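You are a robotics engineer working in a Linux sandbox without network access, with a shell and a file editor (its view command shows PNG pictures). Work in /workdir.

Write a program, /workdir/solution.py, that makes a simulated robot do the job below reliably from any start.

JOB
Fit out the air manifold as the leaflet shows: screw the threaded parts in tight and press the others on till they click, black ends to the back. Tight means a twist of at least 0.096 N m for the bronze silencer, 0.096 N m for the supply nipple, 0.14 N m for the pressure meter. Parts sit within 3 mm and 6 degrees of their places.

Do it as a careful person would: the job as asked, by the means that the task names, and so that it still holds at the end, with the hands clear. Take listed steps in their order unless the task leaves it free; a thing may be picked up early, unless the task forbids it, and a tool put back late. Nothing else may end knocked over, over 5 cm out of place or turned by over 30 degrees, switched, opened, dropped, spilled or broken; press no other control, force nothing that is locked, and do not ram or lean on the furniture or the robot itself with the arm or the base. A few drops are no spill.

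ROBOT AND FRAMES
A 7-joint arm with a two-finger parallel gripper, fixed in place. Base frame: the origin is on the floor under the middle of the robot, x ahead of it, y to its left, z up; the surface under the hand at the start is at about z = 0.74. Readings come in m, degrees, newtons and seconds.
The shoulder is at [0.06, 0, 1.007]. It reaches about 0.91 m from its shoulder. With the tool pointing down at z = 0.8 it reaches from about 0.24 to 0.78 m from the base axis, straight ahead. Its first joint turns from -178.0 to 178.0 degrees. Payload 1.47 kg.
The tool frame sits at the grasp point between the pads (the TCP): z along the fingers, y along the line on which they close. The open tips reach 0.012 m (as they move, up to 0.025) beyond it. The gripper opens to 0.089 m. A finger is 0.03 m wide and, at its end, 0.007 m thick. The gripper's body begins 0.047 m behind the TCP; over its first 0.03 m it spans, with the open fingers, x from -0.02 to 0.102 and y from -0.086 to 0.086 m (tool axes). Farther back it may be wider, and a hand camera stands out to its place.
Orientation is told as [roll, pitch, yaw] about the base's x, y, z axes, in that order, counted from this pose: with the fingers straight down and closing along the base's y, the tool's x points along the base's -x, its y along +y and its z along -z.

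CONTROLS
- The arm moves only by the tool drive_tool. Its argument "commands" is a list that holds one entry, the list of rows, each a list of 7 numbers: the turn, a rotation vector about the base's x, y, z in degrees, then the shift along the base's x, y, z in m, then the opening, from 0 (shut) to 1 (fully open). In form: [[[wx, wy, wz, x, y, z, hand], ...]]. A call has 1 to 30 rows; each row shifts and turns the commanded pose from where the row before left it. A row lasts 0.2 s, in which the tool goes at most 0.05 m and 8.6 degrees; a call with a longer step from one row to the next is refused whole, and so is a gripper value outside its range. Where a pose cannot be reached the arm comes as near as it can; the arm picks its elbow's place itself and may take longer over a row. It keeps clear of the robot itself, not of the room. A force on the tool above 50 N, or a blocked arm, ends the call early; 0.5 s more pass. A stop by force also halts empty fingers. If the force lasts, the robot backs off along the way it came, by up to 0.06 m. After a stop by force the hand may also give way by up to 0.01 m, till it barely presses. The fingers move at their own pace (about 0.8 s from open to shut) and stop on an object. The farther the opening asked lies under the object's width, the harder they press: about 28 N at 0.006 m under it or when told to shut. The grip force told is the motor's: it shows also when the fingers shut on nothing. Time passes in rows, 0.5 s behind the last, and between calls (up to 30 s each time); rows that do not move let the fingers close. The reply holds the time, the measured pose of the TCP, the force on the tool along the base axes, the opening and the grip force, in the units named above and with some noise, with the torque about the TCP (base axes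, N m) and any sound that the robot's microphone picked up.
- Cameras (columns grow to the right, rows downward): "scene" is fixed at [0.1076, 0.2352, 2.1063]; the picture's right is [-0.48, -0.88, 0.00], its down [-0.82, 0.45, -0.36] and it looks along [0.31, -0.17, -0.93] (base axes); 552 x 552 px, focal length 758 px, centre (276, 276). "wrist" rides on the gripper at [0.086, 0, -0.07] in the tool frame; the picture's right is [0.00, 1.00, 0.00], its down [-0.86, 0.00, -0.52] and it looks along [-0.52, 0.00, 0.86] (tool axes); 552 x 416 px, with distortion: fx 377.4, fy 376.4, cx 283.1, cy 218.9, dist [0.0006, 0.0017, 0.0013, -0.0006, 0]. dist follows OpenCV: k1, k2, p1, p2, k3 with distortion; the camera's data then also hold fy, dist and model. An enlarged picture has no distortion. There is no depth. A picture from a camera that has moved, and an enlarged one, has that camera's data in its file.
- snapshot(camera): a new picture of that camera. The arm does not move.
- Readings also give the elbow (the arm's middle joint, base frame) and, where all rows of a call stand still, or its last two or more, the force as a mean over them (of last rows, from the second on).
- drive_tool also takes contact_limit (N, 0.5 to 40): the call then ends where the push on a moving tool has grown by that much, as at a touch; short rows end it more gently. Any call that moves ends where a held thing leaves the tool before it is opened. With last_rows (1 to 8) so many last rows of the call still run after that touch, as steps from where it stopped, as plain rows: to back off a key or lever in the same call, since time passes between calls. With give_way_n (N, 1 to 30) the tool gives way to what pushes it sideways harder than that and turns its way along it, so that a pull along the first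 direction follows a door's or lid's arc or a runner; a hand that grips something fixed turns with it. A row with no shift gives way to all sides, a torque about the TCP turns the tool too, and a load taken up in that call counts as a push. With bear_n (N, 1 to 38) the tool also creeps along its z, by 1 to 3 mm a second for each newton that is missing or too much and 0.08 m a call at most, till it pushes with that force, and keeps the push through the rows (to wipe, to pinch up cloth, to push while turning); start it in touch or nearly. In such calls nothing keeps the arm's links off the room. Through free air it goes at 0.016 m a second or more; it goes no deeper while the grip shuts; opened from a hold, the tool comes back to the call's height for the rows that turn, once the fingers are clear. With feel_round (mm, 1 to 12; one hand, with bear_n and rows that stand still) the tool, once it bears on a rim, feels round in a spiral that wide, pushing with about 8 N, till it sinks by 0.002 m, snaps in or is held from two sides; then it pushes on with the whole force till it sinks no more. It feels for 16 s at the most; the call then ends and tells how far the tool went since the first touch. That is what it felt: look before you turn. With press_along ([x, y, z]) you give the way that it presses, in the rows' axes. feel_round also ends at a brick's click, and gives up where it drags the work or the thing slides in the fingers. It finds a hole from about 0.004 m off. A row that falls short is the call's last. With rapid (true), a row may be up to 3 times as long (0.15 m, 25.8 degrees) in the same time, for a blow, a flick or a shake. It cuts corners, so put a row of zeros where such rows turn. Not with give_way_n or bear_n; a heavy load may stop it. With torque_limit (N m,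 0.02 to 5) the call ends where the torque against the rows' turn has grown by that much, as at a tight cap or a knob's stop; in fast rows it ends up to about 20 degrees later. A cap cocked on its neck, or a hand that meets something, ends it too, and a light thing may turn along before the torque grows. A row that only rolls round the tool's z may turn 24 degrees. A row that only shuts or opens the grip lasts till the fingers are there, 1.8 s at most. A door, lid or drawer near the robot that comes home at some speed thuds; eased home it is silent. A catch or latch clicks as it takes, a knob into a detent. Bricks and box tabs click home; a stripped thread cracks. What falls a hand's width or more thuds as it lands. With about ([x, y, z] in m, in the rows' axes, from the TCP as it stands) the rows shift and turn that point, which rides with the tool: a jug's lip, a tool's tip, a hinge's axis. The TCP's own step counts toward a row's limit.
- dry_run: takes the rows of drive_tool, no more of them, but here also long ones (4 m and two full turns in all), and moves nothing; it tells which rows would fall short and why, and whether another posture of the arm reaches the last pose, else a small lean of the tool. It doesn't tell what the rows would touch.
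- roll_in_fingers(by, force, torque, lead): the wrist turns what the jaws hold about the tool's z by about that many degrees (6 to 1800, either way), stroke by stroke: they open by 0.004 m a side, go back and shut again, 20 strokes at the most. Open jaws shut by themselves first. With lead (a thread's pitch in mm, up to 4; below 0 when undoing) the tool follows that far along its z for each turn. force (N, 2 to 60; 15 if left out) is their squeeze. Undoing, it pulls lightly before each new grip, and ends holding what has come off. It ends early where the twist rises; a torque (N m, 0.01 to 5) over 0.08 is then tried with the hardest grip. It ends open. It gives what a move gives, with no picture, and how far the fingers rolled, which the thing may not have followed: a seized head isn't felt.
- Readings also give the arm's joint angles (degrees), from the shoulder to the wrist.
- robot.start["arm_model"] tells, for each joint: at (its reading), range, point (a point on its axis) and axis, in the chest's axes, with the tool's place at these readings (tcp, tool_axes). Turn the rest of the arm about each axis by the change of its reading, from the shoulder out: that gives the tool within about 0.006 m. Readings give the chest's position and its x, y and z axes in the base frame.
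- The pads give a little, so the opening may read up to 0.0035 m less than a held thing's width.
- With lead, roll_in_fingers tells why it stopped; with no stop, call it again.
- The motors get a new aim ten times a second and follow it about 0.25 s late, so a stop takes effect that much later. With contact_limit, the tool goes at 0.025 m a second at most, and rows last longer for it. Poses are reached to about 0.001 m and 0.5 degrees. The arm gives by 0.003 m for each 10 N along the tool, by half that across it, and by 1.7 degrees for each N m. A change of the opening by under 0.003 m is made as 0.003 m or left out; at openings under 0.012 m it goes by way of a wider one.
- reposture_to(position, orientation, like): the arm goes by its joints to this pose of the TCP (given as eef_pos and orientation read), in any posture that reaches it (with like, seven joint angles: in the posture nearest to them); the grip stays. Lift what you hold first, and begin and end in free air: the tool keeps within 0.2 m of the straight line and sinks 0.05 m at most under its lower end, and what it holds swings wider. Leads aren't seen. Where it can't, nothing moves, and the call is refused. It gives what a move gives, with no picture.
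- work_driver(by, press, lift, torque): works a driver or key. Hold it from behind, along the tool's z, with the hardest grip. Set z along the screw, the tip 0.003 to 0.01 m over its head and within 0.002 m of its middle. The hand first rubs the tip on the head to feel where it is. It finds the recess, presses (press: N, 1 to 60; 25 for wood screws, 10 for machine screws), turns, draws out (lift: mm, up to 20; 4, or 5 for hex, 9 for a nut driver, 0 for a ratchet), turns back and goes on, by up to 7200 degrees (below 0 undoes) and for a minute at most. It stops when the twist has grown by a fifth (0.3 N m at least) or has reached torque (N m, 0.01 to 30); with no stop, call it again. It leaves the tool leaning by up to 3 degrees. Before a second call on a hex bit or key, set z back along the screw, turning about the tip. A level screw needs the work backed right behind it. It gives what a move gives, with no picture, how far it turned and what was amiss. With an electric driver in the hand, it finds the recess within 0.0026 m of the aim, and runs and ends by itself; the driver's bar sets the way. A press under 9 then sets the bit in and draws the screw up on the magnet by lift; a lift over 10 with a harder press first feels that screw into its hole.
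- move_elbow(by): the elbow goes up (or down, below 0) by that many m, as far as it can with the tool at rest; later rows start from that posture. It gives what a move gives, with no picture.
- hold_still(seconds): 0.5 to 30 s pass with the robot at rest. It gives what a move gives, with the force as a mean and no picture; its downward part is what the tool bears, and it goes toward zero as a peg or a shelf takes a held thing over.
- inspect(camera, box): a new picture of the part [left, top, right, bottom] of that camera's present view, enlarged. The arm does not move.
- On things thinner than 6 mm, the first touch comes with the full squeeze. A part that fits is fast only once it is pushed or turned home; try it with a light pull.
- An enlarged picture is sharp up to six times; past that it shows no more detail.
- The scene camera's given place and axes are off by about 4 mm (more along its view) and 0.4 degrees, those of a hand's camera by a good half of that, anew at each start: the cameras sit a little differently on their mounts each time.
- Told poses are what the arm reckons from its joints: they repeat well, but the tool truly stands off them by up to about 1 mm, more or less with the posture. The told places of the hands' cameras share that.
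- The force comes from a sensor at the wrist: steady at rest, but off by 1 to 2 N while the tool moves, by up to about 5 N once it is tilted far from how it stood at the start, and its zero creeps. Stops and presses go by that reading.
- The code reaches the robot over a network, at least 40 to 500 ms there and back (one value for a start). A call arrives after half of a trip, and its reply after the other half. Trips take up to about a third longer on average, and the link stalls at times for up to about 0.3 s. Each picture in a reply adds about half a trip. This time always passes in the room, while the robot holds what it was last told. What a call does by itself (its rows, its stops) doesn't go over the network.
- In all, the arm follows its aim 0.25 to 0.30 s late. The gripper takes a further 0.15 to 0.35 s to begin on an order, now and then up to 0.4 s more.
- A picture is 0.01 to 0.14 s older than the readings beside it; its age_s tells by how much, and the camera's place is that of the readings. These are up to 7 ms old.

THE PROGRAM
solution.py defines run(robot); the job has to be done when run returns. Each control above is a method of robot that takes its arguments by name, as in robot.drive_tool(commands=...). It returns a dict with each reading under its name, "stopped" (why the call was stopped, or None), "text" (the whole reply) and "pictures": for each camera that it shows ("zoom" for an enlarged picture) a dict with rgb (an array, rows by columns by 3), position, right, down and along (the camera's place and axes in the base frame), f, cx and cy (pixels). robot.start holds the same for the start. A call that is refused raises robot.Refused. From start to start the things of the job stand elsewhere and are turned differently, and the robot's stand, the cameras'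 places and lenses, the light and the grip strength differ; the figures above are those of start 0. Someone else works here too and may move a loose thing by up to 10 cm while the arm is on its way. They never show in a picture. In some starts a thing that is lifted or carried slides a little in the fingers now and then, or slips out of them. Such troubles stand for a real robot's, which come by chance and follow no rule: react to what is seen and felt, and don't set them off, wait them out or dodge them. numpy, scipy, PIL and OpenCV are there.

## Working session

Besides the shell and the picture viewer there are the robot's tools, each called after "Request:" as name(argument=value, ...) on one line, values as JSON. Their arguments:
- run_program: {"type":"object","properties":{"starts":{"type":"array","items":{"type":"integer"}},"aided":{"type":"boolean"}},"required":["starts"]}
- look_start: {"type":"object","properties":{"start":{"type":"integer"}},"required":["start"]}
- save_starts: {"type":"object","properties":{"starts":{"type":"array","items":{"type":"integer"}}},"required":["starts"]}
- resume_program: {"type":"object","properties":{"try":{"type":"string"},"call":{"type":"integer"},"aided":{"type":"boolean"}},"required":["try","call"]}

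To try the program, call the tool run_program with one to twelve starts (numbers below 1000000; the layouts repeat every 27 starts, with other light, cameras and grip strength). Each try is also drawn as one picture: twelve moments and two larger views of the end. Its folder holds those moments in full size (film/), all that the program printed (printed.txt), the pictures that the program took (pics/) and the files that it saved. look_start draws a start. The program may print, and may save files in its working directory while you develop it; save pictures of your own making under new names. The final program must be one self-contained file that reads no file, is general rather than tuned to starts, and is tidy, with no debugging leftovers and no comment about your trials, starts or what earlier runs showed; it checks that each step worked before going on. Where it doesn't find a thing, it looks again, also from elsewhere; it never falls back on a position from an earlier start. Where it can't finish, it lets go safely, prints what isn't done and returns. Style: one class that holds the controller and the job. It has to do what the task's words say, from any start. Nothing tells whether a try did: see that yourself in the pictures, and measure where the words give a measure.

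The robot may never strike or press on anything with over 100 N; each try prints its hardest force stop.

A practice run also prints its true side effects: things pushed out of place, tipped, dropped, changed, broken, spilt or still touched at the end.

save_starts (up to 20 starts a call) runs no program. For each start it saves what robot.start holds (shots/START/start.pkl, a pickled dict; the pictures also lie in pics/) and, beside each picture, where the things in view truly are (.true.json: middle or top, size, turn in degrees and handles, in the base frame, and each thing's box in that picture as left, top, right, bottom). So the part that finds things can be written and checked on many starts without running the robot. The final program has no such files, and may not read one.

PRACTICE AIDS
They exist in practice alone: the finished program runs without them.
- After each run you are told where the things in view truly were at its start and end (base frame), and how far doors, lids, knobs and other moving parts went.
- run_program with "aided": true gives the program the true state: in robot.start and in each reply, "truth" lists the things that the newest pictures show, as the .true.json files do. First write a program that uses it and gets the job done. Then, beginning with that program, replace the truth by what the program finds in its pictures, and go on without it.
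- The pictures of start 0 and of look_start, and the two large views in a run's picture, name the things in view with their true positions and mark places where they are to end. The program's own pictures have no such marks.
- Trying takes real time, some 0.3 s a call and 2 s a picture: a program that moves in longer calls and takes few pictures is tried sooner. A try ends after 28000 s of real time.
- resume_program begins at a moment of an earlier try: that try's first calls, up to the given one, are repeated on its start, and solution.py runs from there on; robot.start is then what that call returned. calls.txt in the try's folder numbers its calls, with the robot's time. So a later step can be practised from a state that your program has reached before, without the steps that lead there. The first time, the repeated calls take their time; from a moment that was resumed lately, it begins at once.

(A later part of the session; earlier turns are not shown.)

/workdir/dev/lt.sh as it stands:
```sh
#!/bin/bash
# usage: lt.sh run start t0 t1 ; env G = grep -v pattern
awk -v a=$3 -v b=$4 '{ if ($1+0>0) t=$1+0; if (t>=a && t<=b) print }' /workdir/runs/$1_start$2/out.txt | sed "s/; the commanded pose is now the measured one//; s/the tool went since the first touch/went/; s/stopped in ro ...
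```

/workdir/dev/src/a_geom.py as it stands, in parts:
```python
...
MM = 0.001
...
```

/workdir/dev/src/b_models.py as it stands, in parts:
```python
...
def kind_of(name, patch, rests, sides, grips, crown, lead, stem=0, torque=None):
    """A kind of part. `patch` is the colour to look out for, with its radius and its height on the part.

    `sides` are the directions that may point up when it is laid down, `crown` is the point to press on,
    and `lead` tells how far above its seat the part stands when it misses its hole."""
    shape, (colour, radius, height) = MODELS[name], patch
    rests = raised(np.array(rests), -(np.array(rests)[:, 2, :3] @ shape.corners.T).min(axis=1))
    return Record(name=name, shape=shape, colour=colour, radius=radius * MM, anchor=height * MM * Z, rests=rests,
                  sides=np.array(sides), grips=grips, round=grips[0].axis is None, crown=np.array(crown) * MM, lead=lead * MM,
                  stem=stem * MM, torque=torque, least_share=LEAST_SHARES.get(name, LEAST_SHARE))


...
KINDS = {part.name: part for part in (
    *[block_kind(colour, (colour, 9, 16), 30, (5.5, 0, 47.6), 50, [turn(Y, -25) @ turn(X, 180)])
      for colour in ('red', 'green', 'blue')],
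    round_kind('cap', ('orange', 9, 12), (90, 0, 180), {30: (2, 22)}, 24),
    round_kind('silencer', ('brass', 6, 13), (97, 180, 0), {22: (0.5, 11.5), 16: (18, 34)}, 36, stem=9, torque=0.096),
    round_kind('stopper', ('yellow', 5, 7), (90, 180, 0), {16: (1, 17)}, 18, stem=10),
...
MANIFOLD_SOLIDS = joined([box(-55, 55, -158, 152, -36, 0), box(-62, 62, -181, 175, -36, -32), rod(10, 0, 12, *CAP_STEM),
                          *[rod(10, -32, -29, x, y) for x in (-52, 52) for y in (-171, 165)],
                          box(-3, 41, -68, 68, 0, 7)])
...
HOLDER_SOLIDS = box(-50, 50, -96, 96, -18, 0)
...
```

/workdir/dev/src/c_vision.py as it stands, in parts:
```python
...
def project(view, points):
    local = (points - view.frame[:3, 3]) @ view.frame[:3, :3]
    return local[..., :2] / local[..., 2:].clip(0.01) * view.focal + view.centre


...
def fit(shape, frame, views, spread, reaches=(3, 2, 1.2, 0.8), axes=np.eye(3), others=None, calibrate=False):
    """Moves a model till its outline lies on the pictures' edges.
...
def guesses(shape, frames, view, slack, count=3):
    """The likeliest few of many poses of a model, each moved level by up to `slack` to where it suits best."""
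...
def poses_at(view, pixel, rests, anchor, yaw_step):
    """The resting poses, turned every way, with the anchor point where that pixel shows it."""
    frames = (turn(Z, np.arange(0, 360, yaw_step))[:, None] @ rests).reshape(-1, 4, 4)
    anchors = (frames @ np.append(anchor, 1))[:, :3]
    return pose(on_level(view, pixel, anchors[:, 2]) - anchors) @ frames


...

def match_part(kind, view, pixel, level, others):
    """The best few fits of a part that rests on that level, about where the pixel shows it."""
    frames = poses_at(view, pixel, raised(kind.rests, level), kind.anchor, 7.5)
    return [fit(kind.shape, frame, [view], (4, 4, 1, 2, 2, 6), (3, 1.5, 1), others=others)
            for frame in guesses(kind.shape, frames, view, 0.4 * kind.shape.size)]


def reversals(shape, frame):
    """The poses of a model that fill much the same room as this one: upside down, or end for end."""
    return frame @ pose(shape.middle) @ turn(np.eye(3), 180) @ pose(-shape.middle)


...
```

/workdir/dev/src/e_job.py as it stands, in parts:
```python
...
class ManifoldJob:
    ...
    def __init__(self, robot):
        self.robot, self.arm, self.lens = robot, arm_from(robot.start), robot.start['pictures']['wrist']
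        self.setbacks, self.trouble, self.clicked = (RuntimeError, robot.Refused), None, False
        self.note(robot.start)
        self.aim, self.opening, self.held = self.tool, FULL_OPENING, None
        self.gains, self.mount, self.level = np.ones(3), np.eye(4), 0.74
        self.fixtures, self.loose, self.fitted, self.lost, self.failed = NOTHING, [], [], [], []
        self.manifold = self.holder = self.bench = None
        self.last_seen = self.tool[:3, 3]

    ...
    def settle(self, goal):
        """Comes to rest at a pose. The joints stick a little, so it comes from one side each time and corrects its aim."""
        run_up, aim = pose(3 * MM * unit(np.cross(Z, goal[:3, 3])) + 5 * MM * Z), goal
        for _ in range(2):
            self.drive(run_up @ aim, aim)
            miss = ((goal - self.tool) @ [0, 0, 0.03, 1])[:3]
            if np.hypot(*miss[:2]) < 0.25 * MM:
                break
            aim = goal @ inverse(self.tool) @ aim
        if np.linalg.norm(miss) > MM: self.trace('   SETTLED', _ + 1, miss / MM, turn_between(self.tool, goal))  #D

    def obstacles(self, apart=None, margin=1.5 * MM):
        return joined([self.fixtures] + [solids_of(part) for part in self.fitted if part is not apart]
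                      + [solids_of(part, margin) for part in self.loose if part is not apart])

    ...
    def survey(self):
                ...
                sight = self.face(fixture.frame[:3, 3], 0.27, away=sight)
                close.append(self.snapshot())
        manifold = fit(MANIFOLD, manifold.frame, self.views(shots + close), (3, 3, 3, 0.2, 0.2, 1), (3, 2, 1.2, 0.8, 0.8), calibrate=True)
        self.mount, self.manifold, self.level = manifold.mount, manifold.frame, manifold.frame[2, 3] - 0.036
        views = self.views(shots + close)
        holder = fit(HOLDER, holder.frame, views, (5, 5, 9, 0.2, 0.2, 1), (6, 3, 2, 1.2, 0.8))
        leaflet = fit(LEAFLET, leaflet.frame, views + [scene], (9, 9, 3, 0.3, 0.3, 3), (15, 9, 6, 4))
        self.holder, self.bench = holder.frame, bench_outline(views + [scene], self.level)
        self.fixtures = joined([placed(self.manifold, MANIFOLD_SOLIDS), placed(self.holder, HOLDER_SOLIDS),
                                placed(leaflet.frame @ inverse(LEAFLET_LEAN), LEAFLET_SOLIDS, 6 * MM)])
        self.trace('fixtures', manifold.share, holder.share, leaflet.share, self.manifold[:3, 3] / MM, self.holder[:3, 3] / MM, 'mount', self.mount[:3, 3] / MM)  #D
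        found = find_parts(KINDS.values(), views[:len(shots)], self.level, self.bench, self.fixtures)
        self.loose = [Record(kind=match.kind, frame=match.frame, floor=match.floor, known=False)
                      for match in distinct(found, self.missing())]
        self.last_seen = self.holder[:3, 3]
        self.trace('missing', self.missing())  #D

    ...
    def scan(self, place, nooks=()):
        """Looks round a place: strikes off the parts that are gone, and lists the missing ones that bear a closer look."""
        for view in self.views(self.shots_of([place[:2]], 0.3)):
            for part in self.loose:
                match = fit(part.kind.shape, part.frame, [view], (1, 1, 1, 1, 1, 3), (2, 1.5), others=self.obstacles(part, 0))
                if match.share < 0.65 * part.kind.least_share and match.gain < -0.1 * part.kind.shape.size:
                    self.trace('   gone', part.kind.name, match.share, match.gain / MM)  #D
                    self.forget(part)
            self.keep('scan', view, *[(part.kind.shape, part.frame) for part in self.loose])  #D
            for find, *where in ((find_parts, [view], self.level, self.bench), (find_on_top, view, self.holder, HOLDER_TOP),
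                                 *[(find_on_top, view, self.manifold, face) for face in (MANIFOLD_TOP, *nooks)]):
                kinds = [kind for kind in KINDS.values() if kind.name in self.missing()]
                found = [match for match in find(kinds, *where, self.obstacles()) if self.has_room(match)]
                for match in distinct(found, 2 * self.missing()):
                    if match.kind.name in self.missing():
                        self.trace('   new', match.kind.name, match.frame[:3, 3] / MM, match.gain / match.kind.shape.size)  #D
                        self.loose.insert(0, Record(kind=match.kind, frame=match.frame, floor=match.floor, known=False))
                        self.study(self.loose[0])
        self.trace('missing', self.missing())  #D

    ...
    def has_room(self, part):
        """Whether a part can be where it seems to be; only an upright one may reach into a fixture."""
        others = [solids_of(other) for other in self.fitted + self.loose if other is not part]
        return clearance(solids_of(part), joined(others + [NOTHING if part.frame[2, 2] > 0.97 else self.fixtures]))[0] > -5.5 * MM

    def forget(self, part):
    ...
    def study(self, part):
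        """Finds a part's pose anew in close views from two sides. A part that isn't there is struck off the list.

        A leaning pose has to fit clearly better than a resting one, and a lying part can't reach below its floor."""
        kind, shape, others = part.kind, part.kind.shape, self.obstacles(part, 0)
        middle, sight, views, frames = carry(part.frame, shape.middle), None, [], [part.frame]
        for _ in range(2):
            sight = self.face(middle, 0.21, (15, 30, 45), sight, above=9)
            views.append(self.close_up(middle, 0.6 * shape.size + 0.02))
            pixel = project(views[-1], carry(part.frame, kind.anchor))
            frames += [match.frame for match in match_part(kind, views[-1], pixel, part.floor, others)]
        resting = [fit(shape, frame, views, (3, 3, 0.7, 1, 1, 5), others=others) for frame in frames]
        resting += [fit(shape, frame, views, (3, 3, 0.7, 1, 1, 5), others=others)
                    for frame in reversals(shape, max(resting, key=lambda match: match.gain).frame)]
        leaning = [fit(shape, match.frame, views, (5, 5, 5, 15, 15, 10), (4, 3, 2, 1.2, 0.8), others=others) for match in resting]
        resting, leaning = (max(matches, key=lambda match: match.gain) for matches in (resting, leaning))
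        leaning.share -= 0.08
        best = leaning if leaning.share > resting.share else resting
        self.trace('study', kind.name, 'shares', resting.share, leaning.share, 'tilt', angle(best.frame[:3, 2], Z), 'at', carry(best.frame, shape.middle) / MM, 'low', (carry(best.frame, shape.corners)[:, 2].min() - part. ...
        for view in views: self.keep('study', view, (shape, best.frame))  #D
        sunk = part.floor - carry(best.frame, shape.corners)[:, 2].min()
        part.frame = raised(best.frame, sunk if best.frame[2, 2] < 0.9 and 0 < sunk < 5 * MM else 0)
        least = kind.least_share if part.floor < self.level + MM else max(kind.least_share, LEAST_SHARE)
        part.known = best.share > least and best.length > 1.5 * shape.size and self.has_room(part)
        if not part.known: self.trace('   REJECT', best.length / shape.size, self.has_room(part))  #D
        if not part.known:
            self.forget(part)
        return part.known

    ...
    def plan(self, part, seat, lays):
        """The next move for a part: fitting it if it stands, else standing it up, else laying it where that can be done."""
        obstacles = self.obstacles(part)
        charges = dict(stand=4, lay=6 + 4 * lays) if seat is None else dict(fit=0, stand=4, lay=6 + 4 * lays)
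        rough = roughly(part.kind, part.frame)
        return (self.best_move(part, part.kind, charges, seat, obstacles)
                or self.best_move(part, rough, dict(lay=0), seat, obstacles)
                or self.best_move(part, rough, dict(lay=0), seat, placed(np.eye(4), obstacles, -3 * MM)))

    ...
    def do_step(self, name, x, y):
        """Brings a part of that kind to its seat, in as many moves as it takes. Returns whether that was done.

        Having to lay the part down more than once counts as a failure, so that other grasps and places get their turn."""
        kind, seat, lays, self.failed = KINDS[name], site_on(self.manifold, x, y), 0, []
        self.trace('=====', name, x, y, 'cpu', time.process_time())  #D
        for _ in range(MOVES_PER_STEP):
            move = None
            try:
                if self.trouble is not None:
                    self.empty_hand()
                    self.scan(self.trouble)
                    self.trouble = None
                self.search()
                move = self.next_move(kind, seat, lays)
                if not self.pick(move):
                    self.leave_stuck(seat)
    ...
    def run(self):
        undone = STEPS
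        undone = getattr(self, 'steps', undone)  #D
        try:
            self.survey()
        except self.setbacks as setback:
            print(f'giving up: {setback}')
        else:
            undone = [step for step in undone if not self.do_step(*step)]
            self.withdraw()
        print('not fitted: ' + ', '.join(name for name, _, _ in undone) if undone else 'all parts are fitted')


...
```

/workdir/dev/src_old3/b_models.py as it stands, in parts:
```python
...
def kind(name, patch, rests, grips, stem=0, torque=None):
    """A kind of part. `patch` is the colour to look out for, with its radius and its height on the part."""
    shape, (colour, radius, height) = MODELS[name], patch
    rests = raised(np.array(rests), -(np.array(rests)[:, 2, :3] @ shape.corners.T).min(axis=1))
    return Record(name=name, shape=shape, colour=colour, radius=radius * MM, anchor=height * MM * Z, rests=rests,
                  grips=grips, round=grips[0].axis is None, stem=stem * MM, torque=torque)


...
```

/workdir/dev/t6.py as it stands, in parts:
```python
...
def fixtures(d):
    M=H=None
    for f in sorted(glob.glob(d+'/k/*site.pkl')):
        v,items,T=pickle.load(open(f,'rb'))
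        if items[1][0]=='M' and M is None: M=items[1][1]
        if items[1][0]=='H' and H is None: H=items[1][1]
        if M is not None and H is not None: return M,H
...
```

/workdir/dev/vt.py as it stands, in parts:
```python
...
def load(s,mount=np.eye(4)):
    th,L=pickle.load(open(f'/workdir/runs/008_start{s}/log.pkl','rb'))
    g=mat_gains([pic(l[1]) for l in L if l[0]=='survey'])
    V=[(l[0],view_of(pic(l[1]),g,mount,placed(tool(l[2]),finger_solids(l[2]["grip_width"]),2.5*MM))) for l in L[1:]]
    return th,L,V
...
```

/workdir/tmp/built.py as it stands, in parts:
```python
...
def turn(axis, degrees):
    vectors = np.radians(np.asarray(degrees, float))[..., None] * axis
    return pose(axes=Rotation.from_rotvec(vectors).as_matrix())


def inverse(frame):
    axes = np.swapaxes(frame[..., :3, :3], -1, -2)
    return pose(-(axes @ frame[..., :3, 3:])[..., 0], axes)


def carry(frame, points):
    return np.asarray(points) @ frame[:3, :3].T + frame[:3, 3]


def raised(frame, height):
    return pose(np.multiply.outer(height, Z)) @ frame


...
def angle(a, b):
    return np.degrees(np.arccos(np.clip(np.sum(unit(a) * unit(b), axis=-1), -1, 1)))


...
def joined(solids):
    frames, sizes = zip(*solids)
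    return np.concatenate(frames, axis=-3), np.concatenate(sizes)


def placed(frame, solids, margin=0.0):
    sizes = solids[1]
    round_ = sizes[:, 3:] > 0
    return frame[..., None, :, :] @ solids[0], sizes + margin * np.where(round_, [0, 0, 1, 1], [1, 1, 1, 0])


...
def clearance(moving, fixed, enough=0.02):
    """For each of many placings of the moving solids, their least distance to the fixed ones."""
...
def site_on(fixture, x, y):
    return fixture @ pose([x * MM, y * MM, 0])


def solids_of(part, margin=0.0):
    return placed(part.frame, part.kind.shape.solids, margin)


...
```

```bash
cd /workdir/dev; python3 - <<'E'
p='src/b_models.py'; s=open(p).read()
old="""    rests = raised(np.array(rests), -(np.array(rests)[:, 2, :3] @ shape.corners.T).min(axis=1))
    return Record(name=name, shape=shape, colour=colour, radius=radius * MM, anchor=height * MM * Z, rests=rests,
"""
new="""    return Record(name=name, shape=shape, colour=colour, radius=radius * MM, anchor=height * MM * Z, rests=np.array(rests),
"""
assert old in s; s=s.replace(old,new); open(p,'w').write(s)
p='src/c_vision.py'; s=open(p).read()
old=s[s.index("def match_part("):s.index("def reversals(")]
new='''def likely_poses(kind, turns, view, pixel, level, yaw_step):
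    """The likeliest few poses of a part that touches that level in one of these ways, about where the pixel shows it."""
    rests = raised(turns, level - (turns[:, 2, :3] @ kind.shape.corners.T).min(axis=1))
    return guesses(kind.shape, poses_at(view, pixel, rests, kind.anchor, yaw_step), view, 0.4 * kind.shape.size)


def match_part(kind, view, pixel, level, others):
    """The best few fits of a part that rests on that level, about where the pixel shows it."""
    return [fit(kind.shape, frame, [view], (4, 4, 1, 2, 2, 6), (3, 1.5, 1), others=others)
            for frame in likely_poses(kind, kind.rests, view, pixel, level, 7.5)]


def propped_poses(kind, views, point, level, others):
    """The likeliest few poses of a part about that point that is propped up on something, turned any way."""
    rolls = turn(Z, [0, 30] if kind.round else np.arange(0, 360, 22.5))
    fits = [fit(kind.shape, frame, views, (6, 6, 8, 12, 12, 12), (6, 4, 2.5, 1.5), others=others)
            for view in views for tilt in range(10, 180, 20)
            for frame in likely_poses(kind, turn(Y, tilt) @ rolls, view, project(view, point), level, 15)]
    return [match.frame for match in sorted(fits, key=lambda match: -match.gain)[:4]]


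'''
s=s.replace(old,new); open(p,'w').write(s)
E
grep -n "\.rests" src/*.py
cat > t14.py <<'E'
# offline: free-orientation fits on rejected and on accepted studies
from t6 import *
import re
def cases(run,want):
    out=[]
    for d in sorted(glob.glob(f'/workdir/runs/{run}')):
        L=open(d+'/out.txt').read().split('\n')
        for i,l in enumerate(L):
            m=re.match(r' *([\d.]+) study (\w+) shares (\S+) (\S+) .* low (\S+)',l)
            if m and ('REJECT' in L[i+1])==want: out.append((d,float(m[1]),m[2],float(m[3]),float(m[4]),float(m[5])))
    return out
def work(c):
    d,t,n,r,le,low=c; kind=KINDS[n]; V=[]
    for f in sorted(glob.glob(f'{d}/k/{t:07.1f}*study.pkl'))[:2]:
        v,items,T=pickle.load(open(f,'rb')); v.rgb=np.float32(v.rgb); V.append(v)
    fr=items[0][1]; M,H=fixtures(d); others=joined([placed(M,MANIFOLD_SOLIDS),placed(H,HOLDER_SOLIDS)])
    floor=carry(fr,kind.shape.corners)[:,2].min()-low*MM; t0=time.time()
    P=propped_poses(kind,V,carry(fr,kind.anchor),floor,others)
    b=max((fit(kind.shape,f,V,(5,5,5,15,15,10),(4,3,2,1.2,.8),others=others) for f in P),key=lambda m:m.gain)
    return (d[-11:],t,n,r,le,round(b.share,2),round(b.length/kind.shape.size,1),round(angle(b.frame[:3,2],Z)),round(angle(b.frame[:3,2],fr[:3,2])),
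            round(np.linalg.norm(carry(b.frame,kind.shape.middle)-carry(fr,kind.shape.middle))/MM),round(clearance(placed(b.frame,kind.shape.solids),others)[0]/MM),round(time.time()-t0,1))
if __name__=='__main__':
    C=cases(sys.argv[1],eval(sys.argv[2]))[::int(sys.argv[3])]
    R=Pool(2).map(work,C); pickle.dump(R,open('/workdir/tmp/t14.pkl','wb')); print(len(R),'cpu',np.mean([r[-1] for r in R]))
    for r in R:
        if eval(sys.argv[4]): print(*r)
E
python3 t14.py '031_start82' True 1 "r[2]=='green' or r[5]>.5"
```

```text
src/c_vision.py:298:            for frame in likely_poses(kind, kind.rests, view, pixel, level, 7.5)]
30 cpu 4.236666666666667
031_start82 1160.4 green 0.25 0.25 0.81 9.9 127 51 9 20 5.2
031_start82 1182.6 green 0.2 0.16 0.88 10.9 127 37 18 20 4.8
031_start82 1208.0 green 0.2 0.18 0.87 10.9 127 54 8 20 4.9
031_start82 1228.1 green 0.31 0.32 0.87 10.3 127 20 8 20 5.1
031_start82 1245.1 blank 0.23 0.3 0.54 5.0 82 90 40 1 4.2
031_start82 1388.3 blank 0.79 0.77 0.65 3.6 152 116 21 -17 3.7
031_start82 1415.8 blank 0.36 0.37 0.54 5.5 163 90 31 -9 4.1
031_start82 1430.2 blank 0.49 0.7 0.69 3.9 157 38 29 -24 3.8
031_start82 1452.3 blank 0.0 -0.08 0.71 3.2 161 108 9 -21 3.9
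031_start82 1464.4 blank 0.68 0.75 0.89 3.3 104 37 15 -27 4.4
031_start82 1493.9 blank 0.66 0.74 0.93 2.1 176 177 27 -17 4.0
031_start82 1507.1 green 0.28 0.28 0.76 8.7 127 51 9 20 5.1
031_start82 1552.3 green 0.21 0.19 0.88 10.4 127 28 10 20 5.0
031_start82 1582.1 green 0.03 -0.02 0.77 3.6 127 53 41 20 4.6
031_start82 1908.8 blank 0.74 0.83 0.81 1.4 14 89 7 -25 3.8
031_start82 1977.2 blank 0.31 0.21 0.52 2.8 90 8 23 -18 4.2
031_start82 2008.2 blank 0.44 0.37 0.58 2.8 51 82 28 -8 3.0
```

```bash
cd /workdir/dev; python3 t14.py '0[123][1489]_start*' True 1 "r[5]-.08>KINDS[r[2]].least_share-.03 and r[6]>1.5 and r[10]>-14 and not (r[2]=='green' and '82' in r[0])" 2>&1 | tail -40
```

```text
42 cpu 3.152380952380952
018_start20 57.3 fitting 0.22 0.29 0.85 8.0 90 89 25 6 1.3
/018_start8 595.9 silencer 0.08 0.12 0.72 3.5 100 80 35 20 0.9
021_start42 623.9 nipple 0.3 0.33 0.4 4.0 72 108 20 -2 1.1
029_start69 583.5 nipple 0.36 0.52 0.44 3.2 29 97 3 -7 1.1
```

```bash
cd /workdir/dev; python3 t14.py '030_start*' True 1 "True"; python3 t14.py '031_start7[5-7]' False 2 "r[8]>8 or r[9]>3 or r[5]<r[3]-.1"
```

```text
5 cpu 0.8
030_start69 77.4 nipple 0.38 0.52 0.64 1.8 13 177 5 -19 0.8
030_start69 96.3 nipple 0.18 0.18 0.29 2.2 40 40 10 -3 0.9
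030_start69 105.1 nipple 0.47 0.51 0.69 1.6 82 171 11 -16 0.8
030_start69 110.9 nipple 0.23 0.39 0.75 1.9 128 41 25 -16 0.7
030_start69 125.6 nipple 0.19 0.23 0.29 2.1 25 24 17 -5 0.8
46 cpu 2.5456521739130435
```

```bash
cd /workdir/dev; python3 - <<'E'
p='src/e_job.py'; s=open(p).read()
def rep(old,new):
    global s
    assert s.count(old)==1,(s.count(old),old); s=s.replace(old,new)
rep("""        leaning = [fit(shape, match.frame, views, (5, 5, 5, 15, 15, 10), (4, 3, 2, 1.2, 0.8), others=others) for match in resting]
        resting, leaning = (max(matches, key=lambda match: match.gain) for matches in (resting, leaning))
""","""        frames, resting = [match.frame for match in resting], max(resting, key=lambda match: match.gain)
        if resting.share < kind.least_share + 0.15:
            frames += propped_poses(kind, views, carry(part.frame, kind.anchor), part.floor, others)
        leaning = max((fit(shape, frame, views, (5, 5, 5, 15, 15, 10), (4, 3, 2, 1.2, 0.8), others=others) for frame in frames),
                      key=lambda match: match.gain)
""")
rep("""        \"\"\"Whether a part can be where it seems to be; only an upright one may reach into a fixture.\"\"\"
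        others = [solids_of(other) for other in self.fitted + self.loose if other is not part]
        return clearance(solids_of(part), joined(others + [NOTHING if part.frame[2, 2] > 0.97 else self.fixtures]))[0] > -5.5 * MM
""","""        \"\"\"Whether a part can be where it seems to be; only an upright one may reach into a fixture, as far as a seat is deep.\"\"\"
        lifted = raised(part.frame, part.kind.lead * (part.frame[2, 2] > 0.97))
        return clearance(placed(lifted, part.kind.shape.solids), self.obstacles(part, 0))[0] > -5.5 * MM
""")
rep("""        return joined([self.fixtures] + [solids_of(part) for part in self.fitted if part is not apart]
""","""        return joined([self.fixtures, placed(np.eye(4), self.leaflet, 4 * margin)]
                      + [solids_of(part) for part in self.fitted if part is not apart]
""")
rep("""        self.fixtures, self.loose, self.fitted, self.lost, self.failed = NOTHING, [], [], [], []
""","""        self.fixtures = self.leaflet = NOTHING
        self.loose, self.fitted, self.lost, self.failed = [], [], [], []
""")
rep("""        self.fixtures = joined([placed(self.manifold, MANIFOLD_SOLIDS), placed(self.holder, HOLDER_SOLIDS),
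                                placed(leaflet.frame @ inverse(LEAFLET_LEAN), LEAFLET_SOLIDS, 6 * MM)])
""","""        self.leaflet = placed(leaflet.frame @ inverse(LEAFLET_LEAN), LEAFLET_SOLIDS)
        self.fixtures = joined([placed(self.manifold, MANIFOLD_SOLIDS), placed(self.holder, HOLDER_SOLIDS), self.leaflet])
        self.trace('leaflet', carry(leaflet.frame, LEAFLET.middle) / MM, np.degrees(np.arctan2(leaflet.frame[1, 1], leaflet.frame[0, 1])))  #D
""")
rep("""views[:len(shots)], self.level, self.bench, self.fixtures)""","""views[:len(shots)], self.level, self.bench, self.obstacles())""")
rep("""find(kinds, *where, self.obstacles()) if""","""find(kinds, *where, self.obstacles(margin=0)) if""")
rep("""placed(np.eye(4), obstacles, -3 * MM)))""","""placed(np.eye(4), self.obstacles(part, 0), -2.5 * MM)))""")
rep("""        self.trace('=====', name, x, y, 'cpu', time.process_time())  #D
""","""        self.trace('=====', name, x, y, 'cpu', time.process_time())  #D
        if name in self.lost and all(part.kind is not kind for part in self.loose):
            self.lost.remove(name)
""")
rep("""            undone = [step for step in undone if not self.do_step(*step)]
""","""            for _ in range(2):
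                undone = [step for step in undone if not self.do_step(*step)]
""")
open(p,'w').write(s)
E
cat > t15.py <<'E'
# offline: the real study() on the propped valve, then the planner on the result
from t6 import *
import e_job
from e_job import *
d='/workdir/runs/031_start82'
class Rb:
    Refused=KeyError
    start=pickle.load(open('/workdir/shots/6/start.pkl','rb'))
class Fake(ManifoldJob):
    def trace(s,*a): print(*[np.round(x,2) if isinstance(x,(float,np.ndarray)) else x for x in a])
    def face(s,*a,**k): pass
    def close_up(s,*a): return s.queue.pop(0)
j=Fake(Rb()); j.manifold,j.holder=fixtures(d); j.level=j.manifold[2,3]-.036
j.fixtures=joined([placed(j.manifold,MANIFOLD_SOLIDS),placed(j.holder,HOLDER_SOLIDS)]); j.bench=np.float32([[.25,-.75],[1.1,-.75],[1.1,.75],[.25,.75]])[:,None]
for tag,n in (('01160.4','green'),('01175.7','blank')):
    j.queue=[]
    for f in sorted(glob.glob(f'{d}/k/{tag}*study.pkl')):
        v,items,T=pickle.load(open(f,'rb')); v.rgb=np.float32(v.rgb); j.queue.append(v)
    p=Record(kind=KINDS[n],frame=items[0][1],floor=j.level,known=False); j.loose.append(p); print(j.study(p))
    p=j.loose[0]; m=j.plan(p,site_on(j.manifold,20,21),0); print('   ',m.purpose,round(m.cost,1),m.kind is p.kind,m.grasp.width)
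E
python3 t15.py; dev=..; ./lt.sh 031 80 860 1040 | grep -v -E "site share|SETTLED" | head -30
```

```text
study green shares 0.25 0.73 tilt 126.83 at [495.82 123.11 768.49] low 0.64
True
    lay 12.7 True 0.05
study blank shares 0.94 0.86 tilt 0.29 at [486.78 147.16 749.56] low 0.46
   REJECT 5.69 False
False
    lay 12.7 True 0.05
 895.5 >> ['fingers rolled: 565.0','strokes: 10'] F [-1.2,0.3,0.1] w 0.02 z 0.81
 895.5 rolled 1844.0 [-0.05,-1.37,0.0]
 896.4 upright [0.05,1.37,0.0] [-0.27,-0.05,-0.0]
 925.9 >> ['fingers rolled: 180.0','strokes: 4','stopped: it turns too hard,or the strokes slip,at about 0.13 N m'] F [-1.1,0.3,0.1] w 0.02 z 0.81
 925.9 rolled 2024.0 [0.45,-0.97,0.2]
 925.9 upright [-0.45,0.97,0.0] [-0.37,0.01,-0.0]
 997.7 >> ['fingers rolled: 980.0','strokes: 6'] F [-0.8,0.2,-0.2] w 0.02 z 0.81
 997.7 rolled 3004.0 [0.35,-1.77,-0.2]
 1000.2 proud 0.64 [-0.35,-0.76,1.57]
nipple: the nipple did not go home
 1007.1 missing []
 1013.8 study nipple shares 0.7 0.61 tilt 0.48 at [564.76,-89.6,790.56] low -8.06
 1013.8 plan nipple fit w 22.0 theta 0.35 lean 0.33 costs 1.57 0.15 early 0.0
 1020.3 hover share 0.88 shift [0.21,-0.01,-0.04] [-0.02,0.05,-0.76]
 1023.8 down [0.12,0.36,0.36] False [-1.1,0.0,0.0]
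 1025.3 grip 19.6 [-1.2,-0.3,-0.1]
 1026.5 FAST
 1027.8 upright [-0.39,-0.31,3.2] [0.24,-0.44,-0.0]
```

```bash
cd /workdir; ls; wc -l dev/src/*.py; cat dev/src/d_plan.py
```

```text
dev
pics
runs
shots
solution.py
start0
tmp
   214 dev/src/a_geom.py
   167 dev/src/b_models.py
   380 dev/src/c_vision.py
   196 dev/src/d_plan.py
   788 dev/src/e_job.py
  1745 total
from c_vision import *
#---


# ---------------------------------------------------------------- choosing grasps and places

LEANS = np.array([0, 12, -12, 25, -25, 35, -35, 45, -45, 53, -53, 59, -59, 64, -64])
HOVER = 0.04
TIP_GAP = 1.3 * MM
SAMPLES_PER_LEG = 4


def reach(arm, goals, near, seeds=3):
    """For each goal the easiest posture that reaches it, and how awkward that is; infinite where there is none."""
    index = arm.tree.query(pose_key(goals), seeds)[1]
    postures, reached = follow(arm, np.repeat(goals, seeds, axis=0), arm.postures[index.ravel()], 14, 8)
    costs = np.where(reached, strain(arm, postures) + 0.08 * np.abs(postures - near).sum(axis=1), np.inf)
    best = costs.reshape(-1, seeds).argmin(axis=1) + seeds * np.arange(len(goals))
    return postures[best], costs[best]


def path_through(corners):
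    return np.concatenate([np.linspace(a, b, int(np.abs(a - b).max() / 0.06) + 6) for a, b in zip(corners, corners[1:])])


def layers_between(arm, ends):
    """Rows of postures that take the tool from one end to the other in an arc round the base, each row higher than the last."""
    x, y, z = forward(arm, ends)[0][:, :3, 3].T
    legs = int(max(np.linalg.norm(np.diff([x, y, z])) / 0.045, np.abs(ends[1] - ends[0]).max() / 0.5)) + 1
    guide = np.linspace(*ends, SAMPLES_PER_LEG * legs + 1)
    radius, bearing, height = np.linspace(*np.transpose([np.hypot(x, y), np.arctan2(y, x), z]), len(guide)).T
    tools = pose(np.transpose([radius * np.cos(bearing), radius * np.sin(bearing), height]), forward(arm, guide)[0][:, :3, :3])
    goals = raised(tools, np.arange(0, 0.17, 0.012)[:, None])
    return follow(arm, goals.reshape(-1, 4, 4), np.tile(guide, (len(goals), 1)))[0].reshape(len(goals), -1, 7)


def hand_room(tools, opening, closed, level, obstacles):
    """The room that the hand leaves to the obstacles; the palm must also stay well off the bench."""
    bench = box(0, 2000, -2000, 2000, 0, level / MM)
    palm = clearance(placed(tools, PALM), joined([obstacles, bench])) - 4 * MM
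    return np.minimum(palm, clearance(placed(tools, finger_solids(opening, closed)), obstacles, 0.006))


def arm_room(arm, postures, level, obstacles):
    return clearance(link_solids(arm, postures), joined([obstacles, box(250, 2000, -2000, 2000, 0, level / MM)]))


def hand_axes(grip, frame):
    """The ways to turn the hand so that it closes on a part by this grip and comes from above, more or less."""
    if grip.axis is None:
        lying = abs(frame[2, 2]) < 0.97
        first = unit(np.cross(frame[:3, 2], Z if lying else X))
        closings = turn(frame[:3, 2], np.arange(0, 360, 180 if lying else 15))[:, :3, :3] @ first
    else:
        closings = np.outer([1, -1], frame[:3, :3] @ grip.axis)
    closings = closings[np.abs(closings[:, 2]) < 0.65]
    down = axes_along(closings * closings[:, 2:] - Z, closings)
    return (down[:, None] @ turn(Y, LEANS)[:, :3, :3]).reshape(-1, 3, 3)


def roughly(kind, frame):
    """The kind as it is taken only to be set down elsewhere: from any side, whichever way the part lies."""
    grips, corners = [], kind.shape.corners
    for axis in turn(Z, np.arange(0, 180, 7.5))[:, :3, 0] @ frame[:3, :3]:
        along = corners @ axis
        centre = kind.shape.middle + axis * ((along.min() + along.max()) / 2 - axis @ kind.shape.middle)
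        grips.append(Record(axis=axis, width=np.ptp(along), least=8 * MM, points=centre + 2 * MM * CUBE, centre=centre,
                            charge=30 * np.ptp(along)))
    return Record(**{**vars(kind), 'grips': [grip for grip in grips if grip.width < FULL_OPENING - 12 * MM],
                     'sides': frame[2:3, :3]})


def top_in_hand(kind, purpose, axes):
    """For hands turned so on the part, the part's direction that ends on top, and whether the hand can do that."""
    tops = kind.sides if purpose == 'lay' else Z[None]
    steep = -axes[:, :, 2] @ tops.T
    top = tops[(steep - 3 * np.abs(axes[:, :, 1] @ tops.T)).argmax(axis=1)]
    steep, level = -np.sum(axes[:, :, 2] * top, axis=1), np.abs(np.sum(axes[:, :, 1] * top, axis=1))
    return top, (steep > (0.997 if purpose == 'fit' else 0.38)) & (level < 0.2)


def grasp_places(kind, grip, frame, axes, purpose, floor):
    """Where the fingers may sit for each turn of the hand: the TCP, a cost and the turn's number.

    The pads should cover much of the grip, and the fingertips must clear the ground both here and at the goal."""
    local = frame[:3, :3].T @ axes
    top = top_in_hand(kind, purpose, local)[0]
    sideways = np.arange(-14, 15, 2) if purpose != 'fit' else np.array([0] if kind.round else [0, -3, 3])
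    aside, bite = (values[None] * MM for values in np.meshgrid(sideways, np.arange(-6, 22, 0.5), indexing='ij'))
    across, along = (((grip.points - grip.centre) @ local[..., None, k])[:, None, None, :, 0] for k in (0, 2))
    depth = np.minimum(14 * MM - np.abs(across - aside[..., None]), 15 * MM - np.abs(bite[..., None] - along - 16 * MM))
    cover = ramp(depth, 0, 2 * MM).mean(axis=-1)

    def lowest_tip(up):
        x, y, z = (up[:, None] @ local)[:, 0].T[..., None, None]
        return (up @ grip.centre)[:, None, None] + aside * x + bite * z - 15 * MM * abs(x) - (grip.width / 2 + 0.01) * abs(y)

    here = frame[2, 3] + lowest_tip(np.tile(frame[2, :3], (len(axes), 1))) - floor
    there = lowest_tip(top) - ((top @ kind.shape.corners.T).min(axis=1)[:, None, None] if purpose == 'lay' else 0)
    least = 2.5 * MM if purpose == 'fit' else 6 * MM - kind.stem if purpose == 'stand' and kind.stem else TIP_GAP
    costs = (6 * (0.8 - cover).clip(0) + 150 * (TIP_GAP - there).clip(0) + 100 * (3 * MM - here).clip(0)
             + np.abs(aside) * (150 if purpose == 'fit' else 20) + 10 * np.abs(bite - 8 * MM))
    costs[(cover < 0.27) | (there < least)] = np.inf
    options = []
    for step in (0, 4 * MM, 8 * MM):
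        allowed = np.where(here > TIP_GAP + step, costs, np.inf)
        turn_, column = np.nonzero(np.isfinite(allowed.min(axis=2)))
        options.append(np.stack([turn_, column, allowed.argmin(axis=2)[turn_, column]], axis=1))
    turn_, column, row = np.unique(np.concatenate(options), axis=0).T
    places = (carry(frame, grip.centre) + axes[turn_, :, 0] * aside[0, column, row, None]
              + axes[turn_, :, 2] * (bite[0, column, row, None] - tip_reach(grip.width)))
    return places, costs[turn_, column, row], turn_


def grasps(arm, near, kind, frame, purpose, floor, level, obstacles):
    """The ways to take a part for a purpose ('fit', 'stand' or 'lay'), the best first."""
    found = []
    solids = placed(frame, kind.shape.solids)
    for grip in kind.grips[:1 if purpose == 'fit' and kind.round else None]:
        wider = (2 * solids[1][:, 3] > grip.width + 2 * MM) & (grip.axis is None)
        axes = hand_axes(grip, frame)
        axes = axes[top_in_hand(kind, purpose, frame[:3, :3].T @ axes)[1]]
        if not len(axes):
            continue
        tools = pose(carry(frame, grip.centre) - 0.017 * axes[:, :, 2], axes)
        postures, awkward = reach(arm, raised(tools, HOVER), near)
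        fine = np.isfinite(awkward) & follow(arm, tools, postures, 4)[1] & (arm_room(arm, postures, level + HOVER, obstacles) > 0)
        if not fine.any():
            continue
        places, costs, number = grasp_places(kind, grip, frame, axes[fine], purpose, floor)
        costs += awkward[fine][number] + grip.charge
        order = np.argsort(costs)[:700]
        tools, costs, number = pose(places[order], axes[fine][number[order]]), costs[order], number[order]
        for slack in (12 * MM, 6 * MM):
            room = hand_room(tools, grip.width + slack, grip.width, level, obstacles)
            free = (room > 1.2 * MM) & (clearance(placed(tools, PALM), solids) > 5 * MM)
            free &= clearance(placed(tools, finger_solids(grip.width)), (solids[0][wider], solids[1][wider])) > MM
            total = costs + 200 * (4 * MM - room).clip(0) + 60 * (12 * MM - slack)
            for k in (min(np.flatnonzero(free & (number == n)), key=total.__getitem__) for n in set(number[free])):
                found.append(Record(tool=tools[k], hand=inverse(frame) @ tools[k], width=grip.width, least=grip.least,
                                    opening=grip.width + slack, posture=postures[fine][number[k]], cost=total[k]))
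    return sorted(found, key=lambda grasp: grasp.cost)


def goals_at(kind, purpose, hand, sites):
    """The poses in which a part, held so, could be left at the sites, and the sites' numbers."""
    rest = np.eye(4)
    if purpose == 'lay':
        top = top_in_hand(kind, purpose, hand[None, :3, :3])[0][0]
        rest = inverse(pose(axes=axes_along(top, np.cross(top, [0.3, 0.4, 0.9]))))
        rest = pose(-np.append(carry(rest, kind.shape.middle)[:2], carry(rest, kind.shape.corners)[:, 2].min())) @ rest
    yaws = [0] if purpose == 'fit' and not kind.round else np.arange(0, 360, 15 if len(sites) < 5 else 30)
    goals = (sites[:, None] @ turn(Z, yaws) @ rest).reshape(-1, 4, 4)
    return goals, np.repeat(np.arange(len(sites)), len(yaws))


def tips_below(tools, width, heights):
    """By how much the hand has to stay above these poses for its fingertips to clear surfaces at those heights."""
    corners = np.array([[x, y, tip_reach(width), 1] for x in (-0.0155, 0.0155) for y in (-width / 2 - 0.01, width / 2 + 0.01)])
    return (heights + TIP_GAP - (tools[..., 2, :] @ corners.T).min(axis=-1)).clip(0)


def placings(arm, near, kind, purpose, hand, width, sites, level, obstacles):
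    """The ways to put down a part that is held so at one of the sites, the best first."""
    goals, site = goals_at(kind, purpose, hand, sites)
    tools = goals @ hand
    early = tips_below(tools, width, sites[site, 2, 3])
    room = hand_room(raised(tools, early + (3 * MM if purpose != 'fit' else 0)), width + 6 * MM, None, level, obstacles)
    vacant = clearance(placed(raised(goals, kind.lead + 2 * MM), kind.shape.solids), obstacles, MM) > 0
    free = np.flatnonzero(vacant & (room > MM))
    if not len(free):
        return []
    postures, costs = reach(arm, raised(tools[free], 0.025), near, 2)
    costs[~follow(arm, tools[free], postures, 4)[1] | (arm_room(arm, postures, level + 0.025, obstacles) < 0)] = np.inf
    costs += 150 * (4 * MM - room[free]).clip(0) + 0.15 * site[free]
    if purpose == 'lay':
        costs += 0.03 * (angle(-goals[free, :3, 2], goals[free, :3, 3] * [1, 1, 0]) - 30).clip(0)
    return [Record(frame=goals[free[k]], site=sites[site[free[k]]], posture=postures[k], cost=costs[k], early=early[free[k]])
            for k in np.argsort(costs) if np.isfinite(costs[k])]


def free_spots(level, bench, obstacles, near):
    """Places on the bench within easy reach, with room all round and well off its edges, the handiest first."""
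    grid = np.array([[x, y, level] for x in np.arange(0.36, 0.66, 0.04) for y in np.arange(-0.52, 0.53, 0.04)])
    grid = grid[[0.42 < np.hypot(x, y) < 0.66 and inside(bench, (x, y)) > 0.14 for x, y, _ in grid]]
    brink = np.array([max(0.28 - inside(bench, place), 0) for place in grid])
    frames = pose(grid)
    room = clearance(placed(frames, rod(2, 0, 60)), obstacles, 0.11)
    inward = pose(grid - 0.13 * unit(grid * [1, 1, 0]))
    costs = (30 * (0.11 - room) + 8 * (0.08 - clearance(placed(inward, rod(2, 0, 60)), obstacles, 0.08))
             + np.linalg.norm(grid - near, axis=1) + 3 * np.abs(np.hypot(grid[:, 0], grid[:, 1]) - 0.52) + 10 * brink)
    chosen = []
    for k in np.argsort(costs):
        if not chosen or room[k] > 0.045 and np.linalg.norm(grid[chosen] - grid[k], axis=1).min() > 0.07:
            chosen.append(k)
    return frames[chosen[:6]]
```

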